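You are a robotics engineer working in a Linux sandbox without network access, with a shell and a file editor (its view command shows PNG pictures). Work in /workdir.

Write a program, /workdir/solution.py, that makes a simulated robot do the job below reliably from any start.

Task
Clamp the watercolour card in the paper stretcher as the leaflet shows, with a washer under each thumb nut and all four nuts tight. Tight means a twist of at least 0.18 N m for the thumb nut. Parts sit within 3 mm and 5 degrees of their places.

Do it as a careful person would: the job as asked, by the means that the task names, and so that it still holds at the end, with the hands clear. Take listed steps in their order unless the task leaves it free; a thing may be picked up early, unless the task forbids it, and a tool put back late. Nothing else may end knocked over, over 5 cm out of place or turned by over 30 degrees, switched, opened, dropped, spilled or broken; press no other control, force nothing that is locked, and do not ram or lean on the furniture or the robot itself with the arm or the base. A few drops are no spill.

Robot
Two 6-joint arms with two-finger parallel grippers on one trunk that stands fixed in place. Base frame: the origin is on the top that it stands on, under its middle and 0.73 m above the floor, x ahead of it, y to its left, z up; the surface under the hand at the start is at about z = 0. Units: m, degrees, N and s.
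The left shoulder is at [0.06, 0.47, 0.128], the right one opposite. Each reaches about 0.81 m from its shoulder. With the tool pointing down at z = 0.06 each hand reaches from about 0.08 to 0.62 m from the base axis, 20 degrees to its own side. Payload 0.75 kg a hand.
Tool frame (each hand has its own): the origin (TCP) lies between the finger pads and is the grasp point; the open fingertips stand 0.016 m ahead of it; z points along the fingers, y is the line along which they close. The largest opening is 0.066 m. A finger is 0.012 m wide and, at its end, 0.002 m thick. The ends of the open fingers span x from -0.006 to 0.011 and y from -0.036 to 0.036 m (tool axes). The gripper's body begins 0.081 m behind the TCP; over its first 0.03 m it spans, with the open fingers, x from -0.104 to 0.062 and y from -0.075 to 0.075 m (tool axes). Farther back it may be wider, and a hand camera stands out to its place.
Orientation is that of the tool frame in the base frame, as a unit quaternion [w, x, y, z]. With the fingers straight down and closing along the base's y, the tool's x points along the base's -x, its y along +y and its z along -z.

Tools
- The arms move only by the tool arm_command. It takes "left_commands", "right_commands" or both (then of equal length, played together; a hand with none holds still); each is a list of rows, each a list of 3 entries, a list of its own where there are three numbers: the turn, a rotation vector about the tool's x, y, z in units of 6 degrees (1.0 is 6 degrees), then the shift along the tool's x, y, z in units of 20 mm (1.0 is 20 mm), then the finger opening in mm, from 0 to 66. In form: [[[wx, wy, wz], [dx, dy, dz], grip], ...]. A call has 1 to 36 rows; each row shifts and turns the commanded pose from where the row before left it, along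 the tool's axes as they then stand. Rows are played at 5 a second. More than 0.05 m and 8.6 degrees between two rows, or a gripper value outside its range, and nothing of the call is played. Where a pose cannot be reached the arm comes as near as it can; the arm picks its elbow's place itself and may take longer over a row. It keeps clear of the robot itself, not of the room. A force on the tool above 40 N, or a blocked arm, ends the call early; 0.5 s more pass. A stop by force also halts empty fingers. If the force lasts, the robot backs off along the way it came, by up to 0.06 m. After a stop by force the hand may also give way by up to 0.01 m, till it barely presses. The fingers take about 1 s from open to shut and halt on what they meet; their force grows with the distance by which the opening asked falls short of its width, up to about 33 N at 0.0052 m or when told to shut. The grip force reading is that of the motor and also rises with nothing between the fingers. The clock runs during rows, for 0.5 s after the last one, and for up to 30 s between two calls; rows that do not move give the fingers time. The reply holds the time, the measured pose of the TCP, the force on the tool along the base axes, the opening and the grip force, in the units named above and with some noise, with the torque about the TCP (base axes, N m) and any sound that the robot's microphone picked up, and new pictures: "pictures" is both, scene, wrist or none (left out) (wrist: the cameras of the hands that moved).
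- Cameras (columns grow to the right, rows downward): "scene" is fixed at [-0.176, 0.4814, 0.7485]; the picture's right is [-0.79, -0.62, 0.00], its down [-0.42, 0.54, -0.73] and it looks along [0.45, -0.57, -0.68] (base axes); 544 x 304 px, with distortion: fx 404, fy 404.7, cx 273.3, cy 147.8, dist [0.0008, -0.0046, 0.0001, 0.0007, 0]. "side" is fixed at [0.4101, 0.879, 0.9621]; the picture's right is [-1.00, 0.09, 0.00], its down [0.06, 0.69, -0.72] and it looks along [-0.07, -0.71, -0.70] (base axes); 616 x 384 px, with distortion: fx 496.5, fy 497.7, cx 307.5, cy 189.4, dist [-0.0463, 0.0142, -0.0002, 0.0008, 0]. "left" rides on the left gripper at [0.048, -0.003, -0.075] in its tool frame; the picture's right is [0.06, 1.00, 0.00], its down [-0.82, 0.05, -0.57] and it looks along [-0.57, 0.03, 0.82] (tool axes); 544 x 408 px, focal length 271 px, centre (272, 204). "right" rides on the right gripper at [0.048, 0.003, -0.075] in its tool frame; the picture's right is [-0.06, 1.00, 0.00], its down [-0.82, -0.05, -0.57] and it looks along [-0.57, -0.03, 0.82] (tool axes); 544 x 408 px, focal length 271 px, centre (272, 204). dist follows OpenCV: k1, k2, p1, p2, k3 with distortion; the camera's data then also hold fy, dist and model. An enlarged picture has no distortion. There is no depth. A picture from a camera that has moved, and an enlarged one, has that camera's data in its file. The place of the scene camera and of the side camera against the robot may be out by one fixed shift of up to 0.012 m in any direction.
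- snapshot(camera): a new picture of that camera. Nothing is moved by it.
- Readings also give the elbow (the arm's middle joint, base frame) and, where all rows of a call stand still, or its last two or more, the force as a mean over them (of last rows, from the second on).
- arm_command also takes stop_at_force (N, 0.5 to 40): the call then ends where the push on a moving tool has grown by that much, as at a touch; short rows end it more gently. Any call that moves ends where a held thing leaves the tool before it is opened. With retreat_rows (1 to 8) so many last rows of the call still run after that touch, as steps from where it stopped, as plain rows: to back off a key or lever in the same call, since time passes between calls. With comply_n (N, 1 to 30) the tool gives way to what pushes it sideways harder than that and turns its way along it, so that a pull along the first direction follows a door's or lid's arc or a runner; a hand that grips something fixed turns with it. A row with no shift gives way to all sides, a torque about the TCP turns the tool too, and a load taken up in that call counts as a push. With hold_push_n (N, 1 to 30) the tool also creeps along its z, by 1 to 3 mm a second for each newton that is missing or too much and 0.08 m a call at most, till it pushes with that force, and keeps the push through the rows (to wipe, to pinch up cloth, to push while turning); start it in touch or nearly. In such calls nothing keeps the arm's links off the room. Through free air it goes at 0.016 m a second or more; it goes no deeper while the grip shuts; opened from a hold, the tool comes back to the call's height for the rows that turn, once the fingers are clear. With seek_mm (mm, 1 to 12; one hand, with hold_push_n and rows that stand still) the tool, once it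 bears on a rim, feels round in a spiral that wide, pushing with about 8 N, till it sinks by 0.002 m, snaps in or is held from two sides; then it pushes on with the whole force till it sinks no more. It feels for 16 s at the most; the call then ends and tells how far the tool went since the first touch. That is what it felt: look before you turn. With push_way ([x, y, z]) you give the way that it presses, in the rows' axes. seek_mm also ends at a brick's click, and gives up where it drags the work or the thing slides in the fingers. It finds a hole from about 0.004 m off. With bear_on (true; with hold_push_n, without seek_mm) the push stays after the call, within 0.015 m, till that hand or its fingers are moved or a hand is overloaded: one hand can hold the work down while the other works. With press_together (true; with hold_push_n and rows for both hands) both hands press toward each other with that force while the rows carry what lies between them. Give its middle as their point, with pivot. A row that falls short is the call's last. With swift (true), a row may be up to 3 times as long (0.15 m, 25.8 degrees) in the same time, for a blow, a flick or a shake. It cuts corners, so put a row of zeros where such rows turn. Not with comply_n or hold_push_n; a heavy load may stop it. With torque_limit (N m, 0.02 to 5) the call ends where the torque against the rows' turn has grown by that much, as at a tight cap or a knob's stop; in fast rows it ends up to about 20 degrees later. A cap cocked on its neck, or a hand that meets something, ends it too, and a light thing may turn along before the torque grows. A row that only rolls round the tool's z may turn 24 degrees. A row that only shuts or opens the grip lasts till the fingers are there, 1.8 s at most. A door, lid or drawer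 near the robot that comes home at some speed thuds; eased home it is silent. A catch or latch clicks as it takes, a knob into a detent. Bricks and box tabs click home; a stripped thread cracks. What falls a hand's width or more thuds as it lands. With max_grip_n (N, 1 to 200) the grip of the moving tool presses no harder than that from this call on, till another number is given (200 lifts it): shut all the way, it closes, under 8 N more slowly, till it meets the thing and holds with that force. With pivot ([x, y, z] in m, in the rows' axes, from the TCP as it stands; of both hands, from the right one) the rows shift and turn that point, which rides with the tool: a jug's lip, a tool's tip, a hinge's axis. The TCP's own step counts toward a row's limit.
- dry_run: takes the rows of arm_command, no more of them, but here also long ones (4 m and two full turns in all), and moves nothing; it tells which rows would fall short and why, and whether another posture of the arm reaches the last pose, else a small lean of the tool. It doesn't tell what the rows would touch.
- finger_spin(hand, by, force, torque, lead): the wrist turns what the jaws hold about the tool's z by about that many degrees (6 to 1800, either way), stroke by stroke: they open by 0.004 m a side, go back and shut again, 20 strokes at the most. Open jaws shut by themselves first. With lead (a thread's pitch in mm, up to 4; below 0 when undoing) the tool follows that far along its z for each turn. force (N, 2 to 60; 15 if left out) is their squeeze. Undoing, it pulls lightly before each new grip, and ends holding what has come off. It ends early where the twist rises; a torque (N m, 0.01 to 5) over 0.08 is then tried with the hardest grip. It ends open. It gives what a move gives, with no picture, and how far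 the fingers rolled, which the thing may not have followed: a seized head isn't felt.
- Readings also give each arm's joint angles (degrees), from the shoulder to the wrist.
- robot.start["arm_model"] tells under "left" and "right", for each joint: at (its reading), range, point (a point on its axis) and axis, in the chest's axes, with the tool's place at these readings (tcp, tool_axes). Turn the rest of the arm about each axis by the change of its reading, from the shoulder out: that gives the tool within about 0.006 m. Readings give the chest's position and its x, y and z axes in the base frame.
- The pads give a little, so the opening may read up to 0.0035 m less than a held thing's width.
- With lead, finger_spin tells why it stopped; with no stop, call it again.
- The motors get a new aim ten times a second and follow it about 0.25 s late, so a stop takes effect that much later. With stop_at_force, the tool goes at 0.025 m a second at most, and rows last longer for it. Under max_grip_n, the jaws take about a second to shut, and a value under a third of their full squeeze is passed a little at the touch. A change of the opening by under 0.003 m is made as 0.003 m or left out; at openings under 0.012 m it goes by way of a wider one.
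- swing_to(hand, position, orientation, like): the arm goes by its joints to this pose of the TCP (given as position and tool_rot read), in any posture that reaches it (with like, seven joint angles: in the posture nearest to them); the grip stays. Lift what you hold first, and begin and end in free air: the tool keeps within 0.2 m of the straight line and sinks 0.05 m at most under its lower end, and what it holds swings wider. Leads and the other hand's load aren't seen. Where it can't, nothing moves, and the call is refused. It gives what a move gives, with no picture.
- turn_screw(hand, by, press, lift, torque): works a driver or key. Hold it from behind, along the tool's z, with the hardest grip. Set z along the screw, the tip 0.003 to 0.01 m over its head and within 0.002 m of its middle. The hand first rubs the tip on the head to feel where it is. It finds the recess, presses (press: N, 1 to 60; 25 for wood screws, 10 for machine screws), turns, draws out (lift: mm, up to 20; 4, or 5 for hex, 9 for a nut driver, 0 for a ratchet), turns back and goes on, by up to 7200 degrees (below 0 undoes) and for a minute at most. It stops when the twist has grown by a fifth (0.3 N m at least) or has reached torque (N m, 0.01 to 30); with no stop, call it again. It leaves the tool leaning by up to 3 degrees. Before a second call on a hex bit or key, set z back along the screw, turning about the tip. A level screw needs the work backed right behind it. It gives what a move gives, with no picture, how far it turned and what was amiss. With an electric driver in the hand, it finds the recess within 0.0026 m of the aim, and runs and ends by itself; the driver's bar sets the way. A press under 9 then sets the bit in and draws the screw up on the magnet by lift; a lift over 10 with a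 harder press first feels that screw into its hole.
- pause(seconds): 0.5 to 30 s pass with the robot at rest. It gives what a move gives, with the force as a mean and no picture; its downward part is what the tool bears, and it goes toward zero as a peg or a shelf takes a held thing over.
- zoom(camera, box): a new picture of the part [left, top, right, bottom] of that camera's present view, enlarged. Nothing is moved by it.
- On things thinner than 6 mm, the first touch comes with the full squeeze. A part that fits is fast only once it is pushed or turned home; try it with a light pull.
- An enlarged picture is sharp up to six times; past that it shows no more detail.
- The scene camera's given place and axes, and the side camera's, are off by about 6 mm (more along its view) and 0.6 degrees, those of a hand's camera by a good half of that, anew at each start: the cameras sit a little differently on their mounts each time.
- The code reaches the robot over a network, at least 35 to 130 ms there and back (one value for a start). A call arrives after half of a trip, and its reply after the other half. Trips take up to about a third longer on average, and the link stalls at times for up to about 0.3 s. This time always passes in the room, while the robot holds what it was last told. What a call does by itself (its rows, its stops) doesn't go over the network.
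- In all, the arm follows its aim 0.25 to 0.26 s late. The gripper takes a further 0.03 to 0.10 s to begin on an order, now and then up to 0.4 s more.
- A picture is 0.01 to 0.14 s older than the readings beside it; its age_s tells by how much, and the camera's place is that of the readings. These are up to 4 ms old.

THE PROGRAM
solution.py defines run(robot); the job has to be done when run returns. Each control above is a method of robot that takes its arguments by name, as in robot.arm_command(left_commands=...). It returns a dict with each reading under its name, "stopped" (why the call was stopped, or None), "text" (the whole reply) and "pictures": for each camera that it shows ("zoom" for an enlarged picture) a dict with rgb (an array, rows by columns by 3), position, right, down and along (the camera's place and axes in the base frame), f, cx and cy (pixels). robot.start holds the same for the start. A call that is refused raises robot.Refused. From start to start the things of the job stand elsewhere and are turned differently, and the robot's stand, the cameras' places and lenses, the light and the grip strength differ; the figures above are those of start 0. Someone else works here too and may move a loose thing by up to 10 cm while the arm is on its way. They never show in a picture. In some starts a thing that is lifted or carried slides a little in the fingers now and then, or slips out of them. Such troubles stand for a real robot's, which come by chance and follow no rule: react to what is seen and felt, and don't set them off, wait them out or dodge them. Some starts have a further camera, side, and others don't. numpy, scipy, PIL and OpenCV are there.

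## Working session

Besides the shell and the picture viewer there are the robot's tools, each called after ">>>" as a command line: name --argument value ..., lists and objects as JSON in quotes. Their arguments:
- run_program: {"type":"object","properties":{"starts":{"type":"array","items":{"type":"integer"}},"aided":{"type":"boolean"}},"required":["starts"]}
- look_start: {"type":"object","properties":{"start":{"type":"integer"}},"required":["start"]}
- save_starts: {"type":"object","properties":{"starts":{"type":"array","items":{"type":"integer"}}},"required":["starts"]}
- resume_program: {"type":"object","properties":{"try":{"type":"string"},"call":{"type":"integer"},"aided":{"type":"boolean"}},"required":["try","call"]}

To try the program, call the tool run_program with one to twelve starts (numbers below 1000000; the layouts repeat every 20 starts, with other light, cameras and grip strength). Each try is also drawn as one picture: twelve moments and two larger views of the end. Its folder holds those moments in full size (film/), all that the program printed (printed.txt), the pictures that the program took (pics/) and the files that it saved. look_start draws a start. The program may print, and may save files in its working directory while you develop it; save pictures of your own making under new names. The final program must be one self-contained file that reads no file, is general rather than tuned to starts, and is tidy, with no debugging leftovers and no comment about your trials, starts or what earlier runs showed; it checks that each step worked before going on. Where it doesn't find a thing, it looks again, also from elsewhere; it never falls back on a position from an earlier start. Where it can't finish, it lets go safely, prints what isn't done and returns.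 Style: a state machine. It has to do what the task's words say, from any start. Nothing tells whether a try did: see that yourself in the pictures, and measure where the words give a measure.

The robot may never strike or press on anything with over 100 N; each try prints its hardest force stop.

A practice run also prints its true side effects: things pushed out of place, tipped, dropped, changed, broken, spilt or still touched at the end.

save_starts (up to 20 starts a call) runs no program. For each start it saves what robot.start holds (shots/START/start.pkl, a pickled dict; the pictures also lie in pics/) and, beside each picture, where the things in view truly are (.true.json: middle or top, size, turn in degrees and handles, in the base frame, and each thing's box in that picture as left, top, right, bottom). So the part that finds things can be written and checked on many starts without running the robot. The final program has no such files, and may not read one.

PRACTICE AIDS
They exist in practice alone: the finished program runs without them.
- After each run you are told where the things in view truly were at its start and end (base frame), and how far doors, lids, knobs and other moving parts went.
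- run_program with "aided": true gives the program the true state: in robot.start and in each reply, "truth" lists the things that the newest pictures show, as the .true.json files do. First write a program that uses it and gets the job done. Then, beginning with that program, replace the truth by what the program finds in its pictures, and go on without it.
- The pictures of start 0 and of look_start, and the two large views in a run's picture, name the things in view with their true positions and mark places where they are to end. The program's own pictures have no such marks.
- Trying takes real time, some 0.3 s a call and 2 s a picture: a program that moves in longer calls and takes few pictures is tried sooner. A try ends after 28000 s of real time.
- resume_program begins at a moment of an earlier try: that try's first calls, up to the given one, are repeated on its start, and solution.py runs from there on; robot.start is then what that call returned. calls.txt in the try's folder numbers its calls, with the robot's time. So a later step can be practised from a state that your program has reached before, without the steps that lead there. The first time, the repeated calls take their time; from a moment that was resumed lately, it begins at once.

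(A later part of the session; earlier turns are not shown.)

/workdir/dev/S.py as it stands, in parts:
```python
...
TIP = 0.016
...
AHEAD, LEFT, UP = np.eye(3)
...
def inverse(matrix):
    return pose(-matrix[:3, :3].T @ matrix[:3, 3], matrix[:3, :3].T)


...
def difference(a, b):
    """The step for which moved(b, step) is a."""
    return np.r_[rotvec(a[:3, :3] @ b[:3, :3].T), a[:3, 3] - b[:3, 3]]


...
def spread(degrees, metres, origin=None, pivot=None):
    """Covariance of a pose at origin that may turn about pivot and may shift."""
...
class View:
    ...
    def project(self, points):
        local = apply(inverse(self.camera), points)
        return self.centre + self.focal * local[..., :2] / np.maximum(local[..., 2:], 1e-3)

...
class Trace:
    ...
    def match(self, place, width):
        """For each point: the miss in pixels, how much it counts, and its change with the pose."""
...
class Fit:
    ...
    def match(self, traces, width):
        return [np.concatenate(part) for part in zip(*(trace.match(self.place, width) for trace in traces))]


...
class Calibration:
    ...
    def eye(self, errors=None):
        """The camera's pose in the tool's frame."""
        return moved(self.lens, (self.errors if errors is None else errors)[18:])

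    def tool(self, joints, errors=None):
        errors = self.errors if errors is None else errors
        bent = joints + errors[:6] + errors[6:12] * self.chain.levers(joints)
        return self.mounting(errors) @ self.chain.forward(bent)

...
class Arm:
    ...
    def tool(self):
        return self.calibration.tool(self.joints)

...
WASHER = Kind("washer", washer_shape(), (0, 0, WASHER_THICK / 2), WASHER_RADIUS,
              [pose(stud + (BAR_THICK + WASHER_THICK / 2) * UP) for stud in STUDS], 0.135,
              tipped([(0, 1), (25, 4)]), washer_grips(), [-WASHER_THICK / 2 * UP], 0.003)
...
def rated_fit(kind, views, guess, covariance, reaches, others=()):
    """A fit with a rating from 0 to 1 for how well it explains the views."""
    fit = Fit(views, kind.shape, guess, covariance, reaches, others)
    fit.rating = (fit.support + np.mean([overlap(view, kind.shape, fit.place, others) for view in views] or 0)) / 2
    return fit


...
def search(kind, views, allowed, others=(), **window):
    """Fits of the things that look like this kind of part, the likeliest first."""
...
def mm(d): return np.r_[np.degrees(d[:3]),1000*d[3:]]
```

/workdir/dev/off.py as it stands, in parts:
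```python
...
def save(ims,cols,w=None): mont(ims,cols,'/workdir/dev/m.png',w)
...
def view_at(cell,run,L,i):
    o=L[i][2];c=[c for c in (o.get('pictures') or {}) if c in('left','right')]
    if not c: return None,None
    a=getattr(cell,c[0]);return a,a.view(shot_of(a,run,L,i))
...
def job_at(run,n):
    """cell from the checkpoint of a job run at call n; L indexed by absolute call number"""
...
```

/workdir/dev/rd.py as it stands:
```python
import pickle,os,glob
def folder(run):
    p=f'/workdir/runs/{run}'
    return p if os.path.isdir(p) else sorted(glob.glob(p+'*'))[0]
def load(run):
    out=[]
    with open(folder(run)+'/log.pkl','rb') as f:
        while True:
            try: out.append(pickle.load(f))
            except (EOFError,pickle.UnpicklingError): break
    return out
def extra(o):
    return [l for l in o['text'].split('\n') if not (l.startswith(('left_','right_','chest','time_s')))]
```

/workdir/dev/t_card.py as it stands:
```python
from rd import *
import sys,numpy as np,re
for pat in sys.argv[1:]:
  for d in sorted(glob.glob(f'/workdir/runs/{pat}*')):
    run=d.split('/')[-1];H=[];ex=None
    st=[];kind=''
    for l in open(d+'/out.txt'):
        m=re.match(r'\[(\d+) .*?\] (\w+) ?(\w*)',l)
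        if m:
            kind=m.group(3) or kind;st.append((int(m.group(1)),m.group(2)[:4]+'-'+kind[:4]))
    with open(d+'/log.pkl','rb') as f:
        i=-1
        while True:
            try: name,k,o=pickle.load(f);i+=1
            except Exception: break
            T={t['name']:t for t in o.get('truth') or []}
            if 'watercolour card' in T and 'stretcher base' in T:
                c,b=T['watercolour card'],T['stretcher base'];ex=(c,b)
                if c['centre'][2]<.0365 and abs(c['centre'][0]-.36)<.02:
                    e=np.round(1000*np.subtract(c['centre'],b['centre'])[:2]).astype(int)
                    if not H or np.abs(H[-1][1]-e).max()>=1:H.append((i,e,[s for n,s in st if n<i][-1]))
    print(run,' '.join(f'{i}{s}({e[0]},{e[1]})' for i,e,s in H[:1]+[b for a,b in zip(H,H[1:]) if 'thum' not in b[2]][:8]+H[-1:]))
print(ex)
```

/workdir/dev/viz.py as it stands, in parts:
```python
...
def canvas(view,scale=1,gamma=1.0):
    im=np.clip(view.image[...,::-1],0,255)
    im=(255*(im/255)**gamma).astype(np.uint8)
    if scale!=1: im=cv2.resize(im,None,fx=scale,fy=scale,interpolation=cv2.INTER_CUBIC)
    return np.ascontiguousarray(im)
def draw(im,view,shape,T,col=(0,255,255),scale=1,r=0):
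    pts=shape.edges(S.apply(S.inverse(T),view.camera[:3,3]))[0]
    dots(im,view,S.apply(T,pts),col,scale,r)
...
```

```bash
cd /workdir/dev && ls ../runs/027_start47/ck_2* ../runs/027_start54/ck_4* ../runs/027_start52/ck_3* | tr '\n' ' '; cat > t_wgrip.py <<'E'
from off import *
ims=[]
for run,ck,calls in (('027_start47',None,(267,269,282)),('027_start54',None,(455,457)),('027_start52',None,(397,))):
    L=load(run);cks=sorted(int(f.split('ck_')[1][:3]) for f in glob.glob(folder(run)+'/ck_*'))
    cell=job_at(run,max(c for c in cks if c<=calls[0]))
    for i in calls:
        a,v=view_at(cell,run,L,i)
        g=min(WASHER.grips,key=lambda g:g.cost).place;tool=a.tool
        play=spread((3,10,3),(0.003,0.0005,0.003),g[:3,3],TIP*UP);axes=np.kron(np.eye(2),tool[:3,:3])
        f=rated_fit(WASHER,[v],tool@g,axes@play@axes.T,(14,8,4,3))
        play=spread((1,1,3),(0.003,0.0005,0.003),g[:3,3],TIP*UP)
        f2=rated_fit(WASHER,[v],tool@g,axes@play@axes.T,(14,8,4,3))
        print(run,i,'%.2f %.2f'%(f.rating,f.support),mm(difference(inverse(tool)@f.place,g)),'| %.2f %.2f'%(f2.rating,f2.support),mm(difference(inverse(tool)@f2.place,g)))
        im=canvas(v,6,0.55);draw(im,v,WASHER.shape,f.place,(0,255,255),6,1);draw(im,v,WASHER.shape,f2.place,(255,0,255),6,1)
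        u=(v.project(f.place[:3,3])*6).astype(int);ims.append(im[u[1]-230:u[1]+230,u[0]-250:u[0]+250])
save(ims,3)
E
python3 t_wgrip.py
```

```text
../runs/027_start47/ck_207_578.0.pkl ../runs/027_start47/ck_232_623.5.pkl ../runs/027_start47/ck_261_674.2.pkl ../runs/027_start47/ck_277_709.6.pkl ../runs/027_start52/ck_365_800.4.pkl ../runs/027_start52/ck_385_844.6.pkl ../runs/027_start54/ck_408_856.9.pkl ../runs/027_start54/ck_448_940.7.pkl ../runs/027_start54/ck_463_983.6.pkl 027_start47 267 0.93 0.90 [ -1.09 -11.13  -0.63   0.57  -0.37  -0.44] | 0.87 0.74 [-0.25  0.14 -0.54  0.08 -0.33 -0.62]
027_start47 269 0.90 0.80 [ -0.09 -19.13   0.05  -1.24   0.07   1.84] | 0.92 0.83 [ 0.05  0.01  0.13 -0.34  0.08 -0.51]
027_start47 282 0.93 0.89 [ -1.59 -11.82  -1.48   0.69  -1.06   0.53] | 0.88 0.75 [-0.43 -0.11 -1.83  0.24 -1.09  0.32]
027_start54 455 0.81 0.80 [-0.66 -0.37  0.05  0.93 -0.   -1.32] | 0.80 0.78 [-0.19 -0.12  0.01  0.96 -0.   -1.36]
027_start54 457 0.83 0.81 [ -0.23 -19.62  -0.07  -0.54  -0.01   0.38] | 0.85 0.85 [ 0.07 -0.07  0.15  0.3   0.09 -1.92]
027_start52 397 0.67 0.72 [ -0.33 -13.26  -0.22   0.62  -0.13   0.96] | 0.72 0.81 [-0.01 -0.05 -0.17  0.54 -0.1   0.08]
```

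View /workdir/dev/m.png

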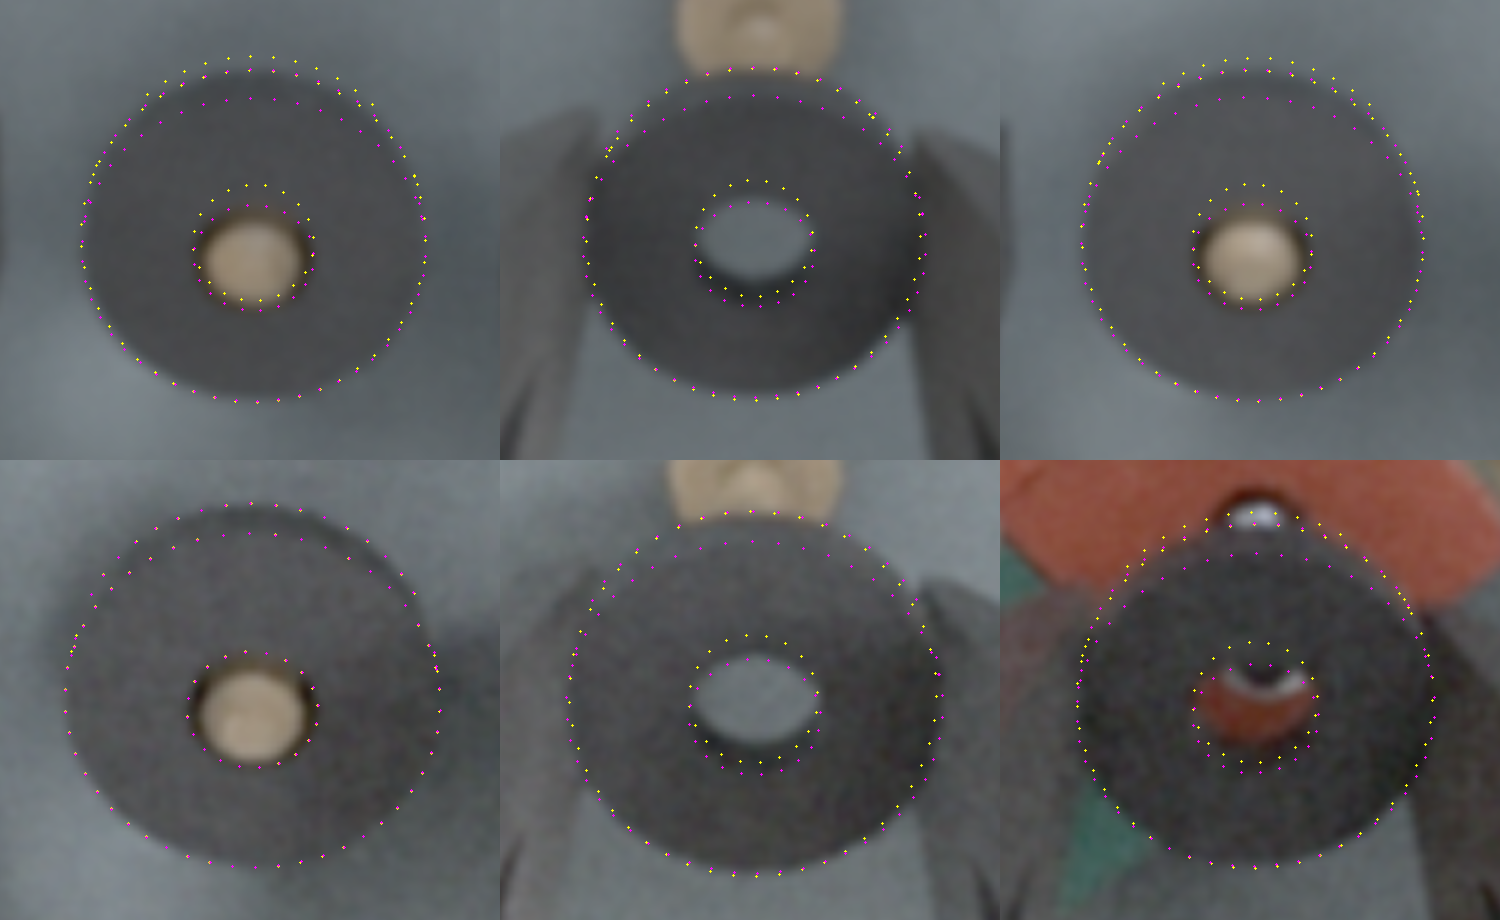

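```bash
cd /workdir/dev && cat > t_wtilt.py <<'E'
import re,sys,glob,collections
C=collections.Counter()
for run in sys.argv[1:]:
  for f in sorted(glob.glob(f'/workdir/runs/{run}_start*/out.txt')):
    w=False
    for l in open(f):
        if re.match(r'\s+grip ',l): w='washer' in l
        m=re.search(r'(lower|lifted|put down).*tilt (\d+)/(\d+).*#(\d+)',l)
        if m and w:
            C[(int(m[2])//3*3,int(m[3]))]+=1
            if int(m[3])>0 or int(m[2])>7: print(f.split('/')[3],m[1],m[4],m[2],m[3],end=' | ')
print();print(sorted(C.items()))
E
python3 t_wtilt.py 025 026 027
```

```text
025_start0 lifted 261 18 0 | 025_start0 lower 270 1 1 | 025_start0 lower 271 1 1 | 025_start0 lifted 302 19 0 | 025_start0 put down 307 1 23 | 025_start0 lifted 321 19 1 | 025_start0 put down 326 0 22 | 025_start0 lower 345 4 9 | 025_start0 lower 346 11 9 | 025_start0 lower 347 10 10 | 025_start0 lower 349 3 19 | 025_start0 lower 350 3 20 | 025_start0 lower 353 4 16 | 025_start0 lower 354 3 17 | 025_start0 lower 355 0 17 | 025_start0 lifted 373 1 2 | 025_start0 lower 379 1 10 | 025_start0 lower 380 9 11 | 025_start0 lower 381 2 11 | 025_start13 lifted 324 10 1 | 025_start13 lower 331 9 12 | 025_start13 lower 332 9 12 | 025_start13 lower 333 0 12 | 025_start13 lower 347 16 1 | 025_start13 lower 348 0 1 | 025_start13 lower 349 1 1 | 025_start13 lifted 360 19 0 | 025_start13 put down 364 0 15 | 025_start13 lifted 378 1 1 | 025_start13 lower 387 11 1 | 025_start13 lower 388 12 1 | 025_start13 lower 389 2 1 | 025_start13 lifted 401 13 0 | 025_start13 put down 404 0 14 | 025_start13 lifted 435 3 1 | 025_start13 lower 442 5 9 | 025_start13 lower 443 1 9 | 025_start13 lower 444 2 9 | 025_start15 lifted 605 19 1 | 025_start15 lower 610 6 15 | 025_start15 lower 611 3 15 | 025_start15 lower 612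 2 15 | 025_start15 lower 665 1 1 | 025_start15 lower 668 0 1 | 025_start15 lower 669 0 1 | 025_start15 lower 676 0 1 | 025_start15 lower 684 0 1 | 025_start15 lower 685 17 1 | 025_start15 put down 691 0 12 | 025_start15 lower 709 1 1 | 025_start15 lifted 751 1 1 | 025_start15 lower 758 1 1 | 025_start15 lower 759 1 1 | 025_start15 lower 760 0 1 | 025_start15 lifted 776 0 1 | 025_start15 put down 783 0 1 | 025_start15 lifted 799 1 1 | 025_start15 lower 803 1 1 | 025_start15 lower 804 1 1 | 025_start15 lower 805 0 1 | 025_start9 lifted 549 16 0 | 025_start9 lower 558 0 13 | 025_start9 lower 559 1 13 | 025_start9 lower 560 1 13 | 025_start9 lower 580 10 10 | 025_start9 lower 583 0 1 | 025_start9 lower 584 0 1 | 025_start9 lower 592 1 1 | 025_start9 lower 599 0 1 | 025_start9 lower 600 0 1 | 025_start9 lower 601 1 1 | 025_start9 lifted 612 9 0 | 025_start9 put down 617 1 7 | 025_start9 lifted 633 0 1 | 025_start9 lower 639 0 1 | 025_start9 lower 640 1 1 | 025_start9 lower 641 1 1 | 025_start9 lifted 655 9 0 | 025_start9 put down 660 1 8 | 025_start9 lifted 674 1 1 | 025_start9 lower 681 5 4 | 025_start9 lower 682 5 5 | 026_start21 lifted 244 12 0 | 026_start21 lower 246 8 14 | 026_start21 lower 247 2 22 | 026_start21 lower 253 6 23 | 026_start21 lower 254 7 23 | 026_start21 lower 255 6 22 | 026_start21 lower 277 0 1 | 026_start21 lower 283 0 1 | 026_start21 lower 284 1 1 | 026_start21 lower 285 1 1 | 026_start21 lifted 296 19 0 | 026_start21 put down 299 0 22 | 026_start21 lifted 315 2 3 | 026_start21 lower 317 0 1 | 026_start21 lower 318 0 1 | 026_start21 lower 320 19 1 | 026_start21 lower 321 0 1 | 026_start21 lifted 335 20 0 | 026_start21 put down 342 1 22 | 026_start21 lifted 360 4 4 | 026_start24 lifted 222 1 1 | 026_start24 lower 225 0 1 | 026_start24 lower 229 1 1 |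 026_start24 lower 262 1 1 | 026_start24 lower 271 0 1 | 026_start24 lower 274 0 1 | 026_start24 lower 279 0 1 | 026_start24 lower 280 0 1 | 026_start24 lower 281 0 1 | 026_start24 lifted 297 14 0 | 026_start24 put down 300 0 1 | 026_start24 lifted 315 1 2 | 026_start24 lifted 336 17 1 | 026_start24 put down 340 0 22 | 026_start24 put down 359 0 2 | 026_start24 lifted 372 2 2 | 026_start24 lower 374 0 1 | 026_start24 lower 375 1 1 | 026_start25 lifted 264 9 0 | 026_start25 lower 266 8 10 | 026_start25 lower 267 5 18 | 026_start25 lower 273 5 13 | 026_start25 lower 274 6 13 | 026_start25 lower 275 6 13 | 026_start25 lower 296 1 1 | 026_start25 lower 314 1 1 | 026_start25 lower 315 1 1 | 026_start25 lower 323 0 1 | 026_start25 lower 329 0 1 | 026_start25 lower 334 0 1 | 026_start25 put down 359 0 9 | 026_start25 lifted 373 3 4 | 026_start25 lower 375 0 1 | 026_start25 lifted 399 8 0 | 026_start25 put down 404 0 11 | 026_start25 lifted 419 0 1 | 026_start25 lower 421 0 1 | 026_start25 lower 422 0 1 | 026_start25 lower 428 0 1 | 026_start25 lower 429 0 1 | 026_start25 lower 430 1 1 | 026_start29 lifted 227 15 0 | 026_start29 lower 229 5 20 | 026_start29 lower 230 5 15 | 026_start29 lower 234 1 20 | 026_start29 lower 235 5 20 | 026_start29 lower 236 4 20 | 026_start29 lifted 247 1 1 | 026_start29 lower 258 1 1 | 026_start29 lower 259 1 1 | 026_start29 lower 260 2 2 | 026_start29 lifted 272 9 0 | 026_start29 put down 275 0 10 | 026_start29 lifted 289 1 1 | 026_start29 lower 291 1 1 | 026_start29 lower 299 12 0 | 026_start29 lifted 314 10 0 | 026_start29 put down 318 0 11 | 026_start29 lifted 342 1 1 | 026_start31 lifted 288 20 0 | 026_start31 lower 290 8 13 | 026_start31 lower 291 2 21 | 026_start31 lower 299 1 23 | 026_start31 lower 300 1 23 | 026_start31 lower 301 1 23 | 026_start36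 lifted 229 19 0 | 026_start36 lower 231 2 20 | 026_start36 lower 232 4 22 | 026_start36 lower 238 4 18 | 026_start36 lower 239 4 18 | 026_start36 lower 240 4 18 | 026_start36 lower 244 6 22 | 026_start36 lower 245 4 23 | 026_start36 lower 246 1 23 | 026_start36 lower 265 18 0 | 026_start36 lower 266 16 0 | 026_start36 lower 267 25 0 | 026_start36 lifted 278 8 1 | 026_start36 put down 281 0 1 | 026_start36 lower 298 0 1 | 026_start36 lifted 319 9 0 | 026_start36 put down 322 0 1 | 026_start36 lower 340 0 1 | 026_start36 lower 341 0 1 | 026_start36 lower 350 0 1 | 026_start39 lifted 223 1 1 | 026_start39 lower 249 0 1 | 026_start39 lower 250 0 1 | 026_start39 lower 258 1 1 | 026_start39 lower 259 0 1 | 026_start39 lower 260 1 1 | 026_start39 lifted 274 19 0 | 026_start39 put down 277 0 19 | 026_start39 lifted 292 2 3 | 026_start39 lower 294 0 1 | 026_start39 lower 295 1 1 | 026_start39 lifted 315 10 0 | 026_start39 lifted 333 1 2 | 026_start39 lower 335 0 1 | 026_start39 lower 336 0 1 | 027_start42 lifted 326 9 0 | 027_start42 lower 328 2 13 | 027_start42 lower 329 9 12 | 027_start42 lower 337 5 20 | 027_start42 lower 338 2 20 | 027_start42 lower 339 2 20 | 027_start42 lifted 350 1 1 | 027_start42 lower 362 17 0 | 027_start42 put down 379 0 1 | 027_start42 lifted 394 1 1 | 027_start42 put down 421 0 1 | 027_start42 lifted 436 1 1 | 027_start42 lower 438 1 11 | 027_start42 lower 439 1 11 | 027_start42 lower 447 5 12 | 027_start42 lower 448 6 15 | 027_start42 lower 449 6 17 | 027_start42 lower 452 1 23 | 027_start42 lower 453 1 23 | 027_start42 lower 454 3 20 | 027_start43 lifted 243 19 0 | 027_start43 lower 245 4 17 | 027_start43 lower 246 1 13 | 027_start43 lower 253 2 12 | 027_start43 lower 254 2 12 | 027_start43 lower 255 8 12 | 027_start43 lower 273 1 1 | 027_start43 lower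 274 0 1 | 027_start43 lifted 286 10 0 | 027_start43 put down 290 0 10 | 027_start43 lifted 305 2 1 | 027_start43 lower 310 10 0 | 027_start43 lower 312 0 1 | 027_start43 lifted 324 9 1 | 027_start43 put down 329 0 16 | 027_start43 lifted 344 10 5 | 027_start43 lower 346 2 18 | 027_start43 lower 347 4 16 | 027_start43 lower 354 6 20 | 027_start43 lower 355 3 20 | 027_start43 lower 356 3 19 | 027_start47 lower 217 0 1 | 027_start47 lower 226 0 1 | 027_start47 lower 227 0 1 | 027_start47 lower 228 1 1 | 027_start47 lower 241 0 1 | 027_start47 lower 242 0 1 | 027_start47 lower 246 1 1 | 027_start47 lower 256 17 0 | 027_start47 lifted 269 19 0 | 027_start47 put down 275 0 16 | 027_start47 put down 289 0 1 | 027_start47 lifted 304 2 2 | 027_start47 lower 306 4 8 | 027_start47 lower 307 0 12 | 027_start47 lower 311 1 12 | 027_start47 lower 312 0 12 | 027_start47 lower 313 1 12 | 027_start47 lifted 331 2 1 | 027_start47 lower 333 1 2 | 027_start48 lower 267 0 8 | 027_start48 lower 268 3 8 | 027_start48 lower 274 0 11 | 027_start48 lower 275 2 11 | 027_start48 lower 276 6 11 | 027_start48 lower 294 1 1 | 027_start48 lower 295 1 1 | 027_start48 lower 305 16 0 | 027_start48 lower 341 1 1 | 027_start48 lifted 364 19 0 | 027_start48 put down 369 0 16 | 027_start48 lifted 383 1 1 | 027_start48 lower 385 17 0 | 027_start48 lower 386 3 17 | 027_start48 lower 391 5 14 | 027_start48 lower 392 6 14 | 027_start48 lower 393 5 14 | 027_start48 lower 399 5 19 | 027_start48 lower 400 1 19 | 027_start48 lower 401 5 19 | 027_start50 lifted 243 8 0 | 027_start50 lower 245 8 10 | 027_start50 lower 246 3 18 | 027_start50 lower 249 3 15 | 027_start50 lower 250 2 15 | 027_start50 lower 252 7 13 | 027_start50 lower 253 7 12 | 027_start50 lower 254 7 13 | 027_start50 lower 271 22 0 | 027_start50 lower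 272 23 0 | 027_start50 lower 273 27 0 | 027_start50 lifted 284 8 1 | 027_start50 put down 287 0 1 | 027_start50 lifted 302 1 2 | 027_start50 lower 309 0 1 | 027_start50 lower 310 1 1 | 027_start50 lower 311 1 1 | 027_start50 lifted 323 8 0 | 027_start50 put down 326 0 1 | 027_start50 lifted 341 15 1 | 027_start50 lower 343 5 18 | 027_start50 lower 344 7 14 | 027_start50 lower 352 6 21 | 027_start50 lower 353 2 21 | 027_start50 lower 354 3 21 | 027_start52 lower 374 4 10 | 027_start52 lower 375 9 13 | 027_start52 lower 379 2 22 | 027_start52 lower 380 2 22 | 027_start52 lower 381 3 22 | 027_start52 lower 396 1 1 | 027_start52 lower 397 12 0 | 027_start52 lower 403 10 12 | 027_start52 lower 404 10 12 | 027_start52 lower 405 10 12 | 027_start52 lifted 420 12 0 | 027_start52 lower 422 7 15 | 027_start52 lower 423 8 22 | 027_start52 lower 431 3 14 | 027_start52 lower 432 9 14 | 027_start52 lower 433 1 14 | 027_start52 lower 446 0 1 | 027_start52 lower 447 1 1 | 027_start52 lower 451 1 2 | 027_start52 lower 452 2 2 | 027_start52 lower 455 4 4 | 027_start52 lower 456 3 4 | 027_start52 lower 464 4 7 | 027_start52 lower 465 4 8 | 027_start52 lower 466 0 7 | 027_start52 lower 474 2 7 | 027_start52 lower 475 1 7 | 027_start52 lower 478 2 3 | 027_start52 lower 479 1 2 | 027_start52 lower 480 2 2 | 027_start52 lower 486 3 4 | 027_start52 lower 487 3 4 | 027_start52 lower 488 1 4 | 027_start52 lifted 506 12 4 | 027_start52 put down 513 0 11 | 027_start52 lifted 528 1 1 | 027_start52 lower 530 1 2 | 027_start52 lower 531 1 2 | 027_start52 lower 536 1 1 | 027_start52 lower 537 0 1 | 027_start52 lower 538 1 1 | 027_start54 lifted 362 11 1 | 027_start54 lower 364 3 20 | 027_start54 lower 365 6 22 | 027_start54 lower 369 6 16 | 027_start54 lower 370 3 16 | 027_start54 lower 371 5 17 | 027_start54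 lower 376 3 21 | 027_start54 lower 377 4 22 | 027_start54 lower 378 2 22 | 027_start54 lower 393 1 1 | 027_start54 lower 394 1 1 | 027_start54 lower 402 14 1 | 027_start54 lower 403 18 1 | 027_start54 lower 404 1 1 | 027_start54 lifted 416 10 0 | 027_start54 lifted 436 10 2 | 027_start54 lower 438 2 1 | 027_start54 lifted 457 19 0 | 027_start54 lifted 476 2 1 | 027_start54 lower 478 0 1 | 027_start54 lower 479 9 0 | 027_start54 lower 484 1 9 | 027_start54 lower 485 1 10 | 027_start54 lower 490 6 8 | 027_start54 lower 491 4 9 | 027_start54 lower 494 10 12 | 027_start54 lower 495 10 12 | 027_start54 lower 496 0 13 | 027_start54 lower 499 2 12 | 027_start54 lower 500 1 12 | 027_start54 lower 505 1 11 | 027_start54 lower 506 3 12 | 027_start54 lower 507 1 9 | 027_start54 lower 511 0 10 | 027_start54 lower 512 1 10 | 027_start54 lower 515 10 9 | 027_start54 lower 516 10 9 | 027_start54 lower 517 10 9 | 027_start58 lifted 226 17 1 | 027_start58 lower 228 6 22 | 027_start58 lower 229 3 17 | 027_start58 lower 233 8 14 | 027_start58 lower 234 7 14 | 027_start58 lower 235 7 14 | 027_start58 lower 255 0 1 | 027_start58 lower 256 0 1 | 027_start58 lifted 268 8 0 | 027_start58 put down 273 0 8 | 027_start58 lifted 343 9 0 | 027_start58 lower 345 0 11 | 027_start58 lower 346 0 11 | 027_start58 lower 351 0 11 | 027_start58 lower 352 1 11 | 027_start58 lower 353 2 11 | 027_start58 lifted 369 1 1 | 027_start58 lower 371 0 1 | 027_start58 lower 379 0 1 | 027_start58 lower 380 1 1 | 
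[((0, 0), 186), ((0, 1), 133), ((0, 2), 15), ((0, 3), 3), ((0, 4), 1), ((0, 7), 4), ((0, 8), 3), ((0, 9), 5), ((0, 10), 6), ((0, 11), 14), ((0, 12), 10), ((0, 13), 6), ((0, 14), 2), ((0, 15), 3), ((0, 16), 3), ((0, 17), 1), ((0, 18), 1), ((0, 19), 2), ((0, 20), 4), ((0, 21), 2), ((0, 22), 8), ((0, 23), 7), ((3, 0), 1), ((3, 1), 1), ((3, 4), 7), ((3, 5), 1), ((3, 7), 1), ((3, 8), 3), ((3, 9), 3), ((3, 10), 1), ((3, 12), 2), ((3, 13), 1), ((3, 14), 3), ((3, 15), 3), ((3, 16), 3), ((3, 17), 5), ((3, 18), 6), ((3, 19), 4), ((3, 20), 8), ((3, 21), 2), ((3, 22), 3), ((3, 23), 1), ((6, 0), 5), ((6, 1), 2), ((6, 8), 1), ((6, 10), 2), ((6, 11), 1), ((6, 12), 2), ((6, 13), 5), ((6, 14), 6), ((6, 15), 3), ((6, 16), 1), ((6, 17), 1), ((6, 20), 1), ((6, 21), 1), ((6, 22), 5), ((6, 23), 2), ((9, 0), 13), ((9, 1), 4), ((9, 2), 1), ((9, 5), 1), ((9, 9), 4), ((9, 10), 2), ((9, 11), 1), ((9, 12), 8), ((9, 13), 1), ((9, 14), 1), ((12, 0), 6), ((12, 1), 2), ((12, 4), 1), ((15, 0), 7), ((15, 1), 5), ((18, 0), 13), ((18, 1), 4), ((21, 0), 2), ((24, 0), 1), ((27, 0), 1)]
```

```bash
cd /workdir/dev && cp -r src src_027 && cat ed.py && python3 t_card.py 027 | cut -c1-260; sed -n 100,262p ../runs/027_start58/out.txt | grep -v "grip\|check" | cut -c1-190
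```

```text
def sub(path, old, new):
    path='/workdir/dev/src/'+path if not path.startswith('/') else path
    s=open(path).read()
    assert s.count(old)==1,(path,old,s.count(old))
    open(path,'w').write(s.replace(old,new))
def cut(path, start, end, new):
    """replace from start marker up to (not including) end marker (None = end of file)"""
    path='/workdir/dev/src/'+path if not path.startswith('/') else path
    s=open(path).read()
    assert s.count(start)==1,(path,start,s.count(start))
    i=s.index(start);j=len(s) if end is None else s.index(end,i+1)
    open(path,'w').write(s[:i]+new+s[j:])
027_start42 57SEAT-card(-1,2) 67NUDG-card(-1,3) 69NUDG-card(0,2) 77NUDG-card(0,3) 81NUDG-card(1,3) 83NUDG-card(0,2) 89NUDG-card(1,3) 93NUDG-card(1,2) 95NUDG-card(1,1) 951TIGH-thum(-1,-1)
027_start43 72SEAT-card(0,2) 81NUDG-card(1,3) 86NUDG-card(1,1) 91NUDG-card(1,2) 96NUDG-card(1,1) 97NUDG-card(0,0) 230SEAT-shor(0,-1) 881TIGH-thum(0,-1)
027_start47 65SEAT-card(0,1) 75NUDG-card(1,1) 915TIGH-thum(0,1)
027_start48 60SEAT-card(-2,-2) 70NUDG-card(-1,-1) 74NUDG-card(-2,-2) 75NUDG-card(-2,-3) 81NUDG-card(-2,-2) 82NUDG-card(2,2) 83NUDG-card(2,3) 86NUDG-card(2,2) 87NUDG-card(-1,-1) 844TIGH-thum(-1,-1)
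027_start50 58SEAT-card(-2,-2) 68NUDG-card(-1,1) 69NUDG-card(0,2) 71NUDG-card(1,2) 73NUDG-card(0,-1) 876TIGH-thum(0,0)
027_start52 58SEAT-card(-1,1) 69NUDG-card(-1,2) 70NUDG-card(0,2) 72NUDG-card(0,1) 283SEAT-shor(-1,0) 360SEAT-shor(0,1) 505TAKE-wash(0,0) 1015TIGH-thum(0,1)
027_start54 58SEAT-card(-1,1) 71NUDG-card(-1,2) 72NUDG-card(0,2) 74NUDG-card(0,1) 81NUDG-card(0,2) 85NUDG-card(-1,-2) 90NUDG-card(-1,-1) 91NUDG-card(1,1) 95NUDG-card(1,2) 923TIGH-thum(0,1)
027_start58 86SEAT-card(0,2) 98NUDG-card(-1,0) 212SEAT-shor(-1,-3) 704TIGH-thum(-1,-3)
({'name': 'watercolour card', 'centre': [0.357, -0.062, 0.035], 'size': [0.21, 0.148, 0.002], 'yaw': -91.0, 'tilt': 0, 'foot_top_z': [0.034, 0.036]}, {'name': 'stretcher base', 'centre': [0.358, -0.059, 0.041], 'size': [0.26, 0.2, 0.057], 'yaw': -90.0, 'tilt':
   dab 0 [0. 0. 0. 0. 0. 0.]
   lower [-0.19  0.49 -0.15 -1.38 -0.22 -1.64] [-0.9 -0.5  1.1]     TRUE err [-1.4  0.6 -0.7] dyaw -0.5 tilt 1/1 [0.277, -0.058, 0.082] #115
   over [ 0.05 -0.1  -0.25  0.11 -0.48 -1.11] [ 3.   4.6 -0.9]
   lower [ 0.   -0.11 -0.16 -0.   -1.08  0.45] [-0.9  1.4  0.9]     TRUE err [-1.   0.7 -0.1] dyaw -0.5 tilt 0/0 [0.278, -0.059, 0.074] #122
   lower [-0.09  0.18 -0.06  0.03 -0.43  0.17] [-2.6 -3.9 -0.5]     TRUE err [-1.   1.3 -0.4] dyaw -0.4 tilt 0/0 [0.278, -0.059, 0.071] #123
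   lower [-0.34  0.02 -0.08 -0.39 -1.06 -1.05] [-0.3  1.4  1. ]     TRUE err [-1.4  0.7 -0.1] dyaw -0.4 tilt 0/1 [0.278, -0.059, 0.051] #124
   lower [-0.08 -0.16  0.01  2.   -0.92 -1.22] [ 6.8  7.5 -2. ]     TRUE err [-0.5  0.8 -0.3] dyaw -0.3 tilt 0/0 [0.277, -0.059, 0.049] #125
   lower [-0.09 -0.33  0.04  2.01 -0.88  0.55] [ 1.  -0.8  1.3]     TRUE err [-0.5  0.9 -0.5] dyaw -0.3 tilt 0/0 [0.277, -0.059, 0.046] #126
[128 t=425 r=350 c=61] VERIFY 
   base 0.60 0.26 68 [-0.   -0.    0.11 -0.14 -1.22 -0.02]
   seated? 0.91 0.80 2 [-0.31 -0.8   0.18 -0.94 -0.56  0.31]     TRUE err [-0.  -0.1  0.2] dyaw 0.2 tilt 1/0 [0.277, -0.059, 0.044] #130
[130 t=431 r=352 c=62] CHOOSE 
[130 t=431 r=352 c=62] INSPECT long bar [ 358. -300.   20.]
   inspect long bar [ 358.06 -300.61   20.08] tilt 1 0.96 [0.95 0.97]
[132 t=438 r=356 c=62] PLAN 
   move right cost 7 seat 0 pitch 10 [ 3.   0.  11.3] [438.48 -55.26  43.9 ]
[132 t=438 r=356 c=63] TAKE 
   at grasp [ 0.07 -0.17  0.23 -0.05 -0.14 -0.49] [-0.1 -0.1  2.3]
   shut gap 25.2
   lifted TRUE err [ 1.6  0.2 -0.7] dyaw -0.5 tilt 0/0 [0.36, -0.304, 0.051] #137
[137 t=449 r=362 c=63] SEAT 
   lower [-0.33  0.16  0.02 -1.22 -1.24 -0.45] [-6.3 -5.1 -2.4]     TRUE err [-1.3  1.2 -0.6] dyaw 0.0 tilt 0/1 [0.442, -0.061, 0.089] #139
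   measured 0.91 0.80 2 [-0.12 -0.22  0.09  1.48 -1.38 -0.33]     TRUE err [ 0.7 -0.8 -0.9] dyaw 0.1 tilt 1/1 [0.441, -0.061, 0.089] #143
   base 0.88 0.86 216 [ 0.    0.   -0.02 -0.54 -0.67  0.11]
   dab 0 [0. 0. 0. 0. 0. 0.]
   lower [-0.43  0.67  0.06 -1.1  -1.82  0.39] [-8.1 -7.3 -2.1]     TRUE err [-1.1 -1.   0.4] dyaw -0.0 tilt 1/2 [0.44, -0.06, 0.083] #145
   over [ 0.18 -0.01  0.03 -0.46  0.43  0.78] [-2.8 -2.8 -0.9]
   lower [ 0.15  0.32  0.05  0.16 -0.46  0.21] [1.6 2.1 1.6]     TRUE err [-0.8 -0.7 -0.3] dyaw -0.0 tilt 0/1 [0.441, -0.059, 0.074] #151
   lower [ 0.39  0.22 -0.    1.59  1.06 -1.14] [1.2 3.3 0.7]     TRUE err [-0.4 -1.2  0.4] dyaw -0.1 tilt 0/1 [0.442, -0.057, 0.069] #152
   lower [ 0.21  0.6   0.03  0.12 -0.55 -0.43] [0.1 1.2 1.6]     TRUE err [-0.9 -0.8 -0.4] dyaw -0.1 tilt 1/1 [0.441, -0.059, 0.052] #153
   lower [ 0.19  0.44  0.04 -2.01 -0.5  -1.02] [-6.7 -5.3 -1.7]     TRUE err [-0.5 -0.7 -0. ] dyaw -0.0 tilt 0/1 [0.441, -0.059, 0.049] #154
   lower [ 0.01  0.55  0.14 -0.92 -0.08 -0.3 ] [-6.9 -5.4 -0.9]     TRUE err [-1.4 -0.3 -0.3] dyaw 0.1 tilt 1/1 [0.443, -0.059, 0.045] #155
[157 t=488 r=387 c=66] VERIFY 
   base 0.91 0.82 275 [ 0.   -0.    0.2  -0.    0.79  0.03]
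   seated? 0.92 0.79 2 [ 0.15 -0.52 -0.09  1.28 -0.48  0.07]     TRUE err [-0.3  0.4  0.1] dyaw 0.1 tilt 1/0 [0.443, -0.059, 0.044] #159
[159 t=498 r=392 c=66] CHOOSE 
[159 t=498 r=392 c=66] INSPECT short bar [ 310. -363.   19.]
   inspect short bar [ 310.76 -363.54   20.07] tilt 1 0.98 [0.98 0.97]
[161 t=508 r=395 c=67] PLAN 
   move right cost 3 seat 1 pitch 0 [ 3.   0.  10.5] [ 356.78 -168.48   44.04]
[161 t=508 r=395 c=67] TAKE 
   at grasp [-0.19 -0.01  0.11 -0.04  0.18 -0.36] [-0.4  1.6  2. ]
   shut gap 25.2
   lifted TRUE err [0.1 0.7 0.4] dyaw -0.3 tilt 1/0 [0.311, -0.366, 0.051] #166
[166 t=517 r=400 c=67] SEAT 
   lower [-0.28 -0.08  0.06 -1.47  0.21 -1.3 ] [ 4.   5.3 -0.5]     TRUE err [-0.7  0.8 -0.3] dyaw 0.3 tilt 0/1 [0.359, -0.172, 0.08] #168
   measured 0.96 0.96 2 [-0.03  0.53  0.26 -0.2  -0.97 -0.25]     TRUE err [-1.5 -0.3 -0.8] dyaw 0.6 tilt 0/0 [0.36, -0.172, 0.08] #172
   base 0.76 0.66 326 [-0.   -0.   -0.33 -0.4  -0.2   0.17]
   dab 0 [0. 0. 0. 0. 0. 0.]
   lower [-0.06 -0.51 -0.02 -0.24  0.41 -1.63] [0.1 2.3 1.2]     TRUE err [-0.5  0.7 -0.4] dyaw -0.4 tilt 1/1 [0.359, -0.171, 0.074] #174
   over [-0.06  0.02  0.02 -0.13  0.05 -0.54] [-4.9 -3.8 -1.3]
   lower [ 0.95 -0.11  0.05  0.01  0.24 -0.42] [0.5 1.5 1.4]     TRUE err [-1.3  0.5 -0.7] dyaw -0.3 tilt 1/2 [0.36, -0.171, 0.066] #176
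   lower [ 0.91 -0.09  0.11 -0.21 -0.33 -0.45] [-0.3  0.9  1.6]     TRUE err [-1.5  0.9 -0.7] dyaw -0.3 tilt 1/2 [0.36, -0.172, 0.063] #177
   lower [ 0.94 -0.1   0.29 -0.54  0.85  0.06] [-0.4  0.7  1.7]     TRUE err [-0.8  0.6  0.3] dyaw -0.1 tilt 1/2 [0.359, -0.172, 0.055] #178
   lower [ 0.32 -0.21  0.01 -0.87  1.09 -0.06] [-3.2 -3.9 -1.9]     TRUE err [-1.1  0.9  0.2] dyaw -0.4 tilt 0/1 [0.359, -0.172, 0.055] #179
   lower [0.35 0.83 0.18 0.34 0.82 1.91] [-1.6  0.6  4.3]     TRUE err [-0.9  0.6 -0.9] dyaw -0.2 tilt 1/2 [0.36, -0.172, 0.047] #180
[182 t=548 r=418 c=69] VERIFY 
   base 0.64 0.55 231 [-0.    0.    0.24  1.51  0.15  0.2 ]
   seated? 0.95 0.91 2 [-0.68 -0.04 -0.27  0.01 -0.59 -0.61]     TRUE err [ 0.7 -0.1 -0.2] dyaw -0.2 tilt 1/0 [0.36, -0.172, 0.044] #184
[184 t=557 r=421 c=70] CHOOSE 
[184 t=557 r=421 c=70] INSPECT short bar [ 354. -489.   14.]
   inspect short bar [ 354.21 -489.2    15.42] tilt 12 0.97 [0.98 0.96]
[186 t=567 r=425 c=71] PLAN 
   move right cost 27 seat 0 pitch 20 [ 3.    0.   11.97] [356.38  57.47  44.41]
[186 t=567 r=426 c=71] TAKE 
   at grasp [-0.03 -0.09 -0.04 -1.12 -0.41 -0.48] [ 1.2 -0.4  1.9]
   shut gap 25.2
   lifted TRUE err [-0.7 -0.3  0.6] dyaw -0.6 tilt 12/12 [0.357, -0.496, 0.044] #191
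[191 t=578 r=430 c=72] SEAT 
   lower [-0.87  0.1  -0.08  1.09 -1.56 -4.65] [ 5.8 10.9 -1. ]     TRUE err [ 0.3 -1.   0.8] dyaw 0.0 tilt 1/0 [0.361, 0.054, 0.076] #193
   measured 0.97 0.94 2 [ 1.05 -1.16  0.11  0.15  0.96  0.11]     TRUE err [ 1.  -0.4  0.6] dyaw 0.2 tilt 1/0 [0.361, 0.054, 0.075] #197
   base 0.76 0.59 370 [ 0.    0.   -0.27  0.82 -0.02 -0.02]
   dab 0 [0. 0. 0. 0. 0. 0.]
   lower [-0.35 -0.15 -0.31  1.74 -2.11 -0.52] [ -2.9 -10.7  -1.9]     TRUE err [ 1.3 -1.4  0.9] dyaw 0.4 tilt 0/1 [0.362, 0.053, 0.074] #199
   over [-0.09  0.32 -0.12 -0.97 -0.92 -0.32] [-2.3 -5.  -0.8]
   lower [-0.66  0.16  0.12 -0.12 -0.46 -1.45] [0.5 1.8 1.5]     TRUE err [ 0.5 -0.7  0.4] dyaw -0.2 tilt 1/1 [0.361, 0.054, 0.064] #207
   lower [-0.57  0.11  0.21 -0.18 -0.69 -2.26] [0.4 3.9 1.8]     TRUE err [ 1.4 -0.9 -0.4] dyaw -0.1 tilt 1/1 [0.36, 0.054, 0.061] #208
   lower [-0.58 -0.01 -0.13  0.11 -1.1   1.64] [-1.4 -2.1  2.9]     TRUE err [ 0.7 -0.9  0. ] dyaw -0.4 tilt 1/1 [0.361, 0.055, 0.057] #209
   lower [-0.81  0.09  0.04  0.08 -0.84 -0.7 ] [ 4.1  8.  -0.1]     TRUE err [ 0.7 -0.6  0.7] dyaw -0.2 tilt 1/1 [0.361, 0.055, 0.054] #210
   lower [-0.69  0.08  0.25 -0.71 -0.83  0.47] [5.4 9.7 1.1]     TRUE err [ 0.9 -1.6 -0.1] dyaw -0.0 tilt 1/0 [0.36, 0.056, 0.045] #211
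[213 t=620 r=457 c=75] VERIFY 
   base 0.74 0.33 530 [ 0.   -0.   -0.09 -0.05 -0.24  0.07]
   seated? 0.93 0.59 2 [-1.1  -0.08  0.14 -1.51  0.95 -0.26]     TRUE err [ 0.2 -0.8  0.2] dyaw -0.1 tilt 1/0 [0.36, 0.056, 0.044] #217
[217 t=639 r=463 c=75] CHOOSE 
[217 t=639 r=463 c=75] INSPECT washer [296. 139.  22.]
   inspect washer [296.85 138.3   21.88] tilt 2 0.65 [0.64 0.73]
   inspect washer [296.58 139.94  23.3 ] tilt 1 0.93 [0.93 0.93]
[221 t=656 r=472 c=78] PLAN 
   move left cost 1 seat 1 pitch 0 [ 3.   0.  12.8] [275.86  57.25  57.47]
[221 t=656 r=472 c=78] TAKE 
   at grasp [ 0.05  0.25 -0.24 -0.99 -1.27 -0.34] [-0.5 -1.4  2.6]
   shut gap 18.1
   lifted TRUE err [ 1.1 -0.7 -1.9]  tilt 17/1 [0.299, 0.135, 0.051] #226
[226 t=666 r=478 c=79] SEAT 
   lower [ 5.17  2.98 -0.09 -1.62 -0.32  1.65] [-6.4  8.8 -1.8]     TRUE err [-0.9  0.3 -0.9]  tilt 6/22 [0.279, 0.054, 0.086] #228
   base 0.83 0.61 35 [-0.   -0.   -0.1  -2.35  0.52 -0.01]
   dab 0 [0. 0. 0. 0. 0. 0.]
   lower [ 2.52  1.14 -0.1   0.4  -0.   -1.94] [ 6.2 -9.2  0.6]     TRUE err [-1.   0.3 -0.5]  tilt 3/17 [0.279, 0.055, 0.076] #229
   over [-0.09 -0.32  0.22 -0.38 -0.19 -0.2 ] [ 3.9 -6.4 -0.9]
   lower [-6.57 -3.65  0.19 -0.37 -0.81  1.26] [-1.4  3.4  1.3]     TRUE err [ 0.2 -0.5 -1.8]  tilt 8/14 [0.277, 0.055, 0.071] #233
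   lower [-6.09 -4.06  0.2   1.11 -0.43  2.07] [ 0.1 -1.   2.7]     TRUE err [-0.3 -0.2 -1. ]  tilt 7/14 [0.279, 0.055, 0.068] #234
   lower [-6.28 -3.3  -0.12  0.94 -0.12 -0.03] [ 0.4 -1.8  1.8]     TRUE err [-0.5  0.2 -1.6]  tilt 7/14 [0.279, 0.055, 0.059] #235
[237 t=682 r=492 c=80] VERIFY 
   base 0.64 0.61 638 [ 0.   -0.    0.23  0.74  0.74  0.06]
   seated? 0.89 0.85 2 [-0.67 -0.61 -0.    0.14 -0.31 -0.57]     TRUE err [ 0.  -0.6 -0.1]  tilt 1/0 [0.278, 0.056, 0.054] #239
[239 t=689 r=496 c=80] CHOOSE 
[239 t=689 r=496 c=80] INSPECT washer [296. 196.  22.]
```

```bash
cd /workdir/dev && cat t_card.py; cat > t_cardraw.py <<'E'
from off import *
run=sys.argv[1];L=load(run);last=None
for i in range(int(sys.argv[2]),int(sys.argv[3])):
    T=L[i][2].get('truth') if isinstance(L[i][2],dict) else None
    if not T: continue
    s=' '.join('%s%s/%.0f'%(t['name'].split()[0][:5],tuple(int(round(1000*c)) for c in t['centre']),t['yaw']) for t in sorted(T,key=lambda t:(t['name'],t['centre'][0])) if t['name'] in('watercolour card','stretcher base','long clamp bar') and abs(t['centre'][1]+0.058)<0.12)
    if s!=last: print(i,s)
    last=s
E
python3 t_cardraw.py 027_start58 96 240
```

```text
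from rd import *
import sys,numpy as np,re
for pat in sys.argv[1:]:
  for d in sorted(glob.glob(f'/workdir/runs/{pat}*')):
    run=d.split('/')[-1];H=[];ex=None
    st=[];kind=''
    for l in open(d+'/out.txt'):
        m=re.match(r'\[(\d+) .*?\] (\w+) ?(\w*)',l)
        if m:
            kind=m.group(3) or kind;st.append((int(m.group(1)),m.group(2)[:4]+'-'+kind[:4]))
    with open(d+'/log.pkl','rb') as f:
        i=-1
        while True:
            try: name,k,o=pickle.load(f);i+=1
            except Exception: break
            T={t['name']:t for t in o.get('truth') or []}
            if 'watercolour card' in T and 'stretcher base' in T:
                c,b=T['watercolour card'],T['stretcher base'];ex=(c,b)
                if c['centre'][2]<.0365 and abs(c['centre'][0]-.36)<.02:
                    e=np.round(1000*np.subtract(c['centre'],b['centre'])[:2]).astype(int)
                    if not H or np.abs(H[-1][1]-e).max()>=1:H.append((i,e,[s for n,s in st if n<i][-1]))
    print(run,' '.join(f'{i}{s}({e[0]},{e[1]})' for i,e,s in H[:1]+[b for a,b in zip(H,H[1:]) if 'thum' not in b[2]][:8]+H[-1:]))
print(ex)
96 stret(360, -58, 41)/-90 water(360, -56, 35)/-90
98 stret(360, -58, 41)/-90 water(359, -58, 35)/-90
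101 water(359, -58, 35)/-90
102 stret(360, -58, 41)/-90 water(359, -58, 35)/-90
108 long(278, -56, 92)/90 stret(360, -58, 41)/-90 water(359, -58, 35)/-90
109 long(276, -61, 86)/90 stret(360, -58, 41)/-90 water(359, -58, 35)/-90
111 long(276, -61, 85)/90 stret(360, -58, 41)/-90 water(359, -58, 35)/-90
112 long(276, -62, 85)/90 stret(360, -58, 41)/-90 water(359, -58, 35)/-90
114 long(275, -62, 85)/90 stret(360, -58, 41)/-90 water(359, -58, 35)/-90
115 long(277, -58, 82)/90 stret(360, -58, 41)/-90 water(359, -58, 35)/-90
116 long(277, -59, 79)/90 stret(360, -58, 41)/-90 water(359, -58, 35)/-90
117 long(279, -58, 79)/90 stret(360, -58, 41)/-90 water(359, -58, 35)/-90
118 long(277, -59, 80)/90 stret(360, -58, 41)/-90 water(359, -58, 35)/-90
119 long(277, -58, 80)/90 stret(360, -58, 41)/-90 water(359, -58, 35)/-90
120 long(278, -58, 81)/90 stret(360, -58, 41)/-90 water(359, -58, 35)/-90
121 long(278, -58, 79)/90 stret(360, -58, 41)/-90 water(359, -58, 35)/-90
122 long(278, -59, 74)/90 stret(360, -58, 41)/-90 water(359, -58, 35)/-90
123 long(278, -59, 71)/90 stret(360, -58, 41)/-90 water(359, -58, 35)/-90
124 long(278, -59, 51)/90 stret(360, -58, 41)/-90 water(359, -58, 35)/-90
125 long(277, -59, 49)/90 stret(360, -58, 41)/-90 water(359, -58, 35)/-90
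126 long(277, -59, 46)/90 stret(360, -58, 41)/-90 water(359, -58, 35)/-90
127 long(277, -59, 44)/90 stret(360, -58, 41)/-90 water(359, -58, 35)/-90
131 long(277, -59, 44)/90 water(359, -58, 35)/-90
132 long(277, -59, 44)/90 stret(360, -58, 41)/-90 water(359, -58, 35)/-90
133 long(277, -59, 44)/90 water(359, -58, 35)/-90
138 long(277, -59, 44)/90 long(442, -59, 90)/90 stret(360, -58, 41)/-90 water(359, -58, 35)/-90
139 long(277, -59, 44)/90 long(442, -61, 89)/90 stret(360, -58, 41)/-90 water(359, -58, 35)/-90
140 long(277, -59, 44)/90 long(441, -61, 89)/90 stret(360, -58, 41)/-90 water(359, -58, 35)/-90
145 long(277, -59, 44)/90 long(440, -60, 83)/90 stret(360, -58, 41)/-90 water(359, -58, 35)/-90
146 long(277, -59, 44)/90 long(441, -60, 78)/90 stret(360, -58, 41)/-90 water(359, -58, 35)/-90
147 long(277, -59, 44)/90 long(440, -60, 81)/90 stret(360, -58, 41)/-90 water(359, -58, 35)/-90
148 long(277, -59, 44)/90 long(441, -58, 81)/90 stret(360, -58, 41)/-90 water(359, -58, 35)/-90
149 long(277, -59, 44)/90 long(441, -57, 81)/90 stret(360, -58, 41)/-90 water(359, -58, 35)/-90
150 long(277, -59, 44)/90 long(440, -58, 81)/90 stret(360, -58, 41)/-90 water(359, -58, 35)/-90
151 long(277, -59, 44)/90 long(441, -59, 74)/90 stret(360, -58, 41)/-90 water(359, -58, 35)/-90
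152 long(277, -59, 44)/90 long(442, -57, 69)/90 stret(360, -58, 41)/-90 water(359, -58, 35)/-90
153 long(277, -59, 44)/90 long(441, -59, 52)/90 stret(360, -58, 41)/-90 water(359, -58, 35)/-90
154 long(277, -59, 44)/90 long(441, -59, 49)/90 stret(360, -58, 41)/-90 water(359, -58, 35)/-90
155 long(277, -59, 44)/90 long(443, -59, 45)/90 stret(360, -58, 41)/-90 water(359, -58, 35)/-90
156 long(277, -59, 44)/90 long(443, -59, 44)/90 stret(360, -58, 41)/-90 water(359, -58, 35)/-90
160 long(277, -59, 44)/90 long(443, -59, 44)/90 water(359, -58, 35)/-90
167 long(277, -59, 44)/90 long(443, -59, 44)/90 stret(360, -58, 41)/-90 water(359, -58, 35)/-90
185 long(277, -59, 44)/90 long(443, -59, 44)/90 water(359, -58, 35)/-90
192 long(277, -59, 44)/90 long(443, -59, 44)/90 stret(360, -58, 41)/-90 water(359, -58, 35)/-90
212 long(277, -59, 44)/90 long(443, -59, 44)/90 stret(360, -58, 41)/-90 water(359, -61, 35)/-90
214 long(277, -59, 44)/90 long(443, -59, 44)/90 water(359, -61, 35)/-90
216 long(277, -59, 44)/90 long(443, -59, 44)/90 stret(360, -58, 41)/-90 water(359, -61, 35)/-90
```

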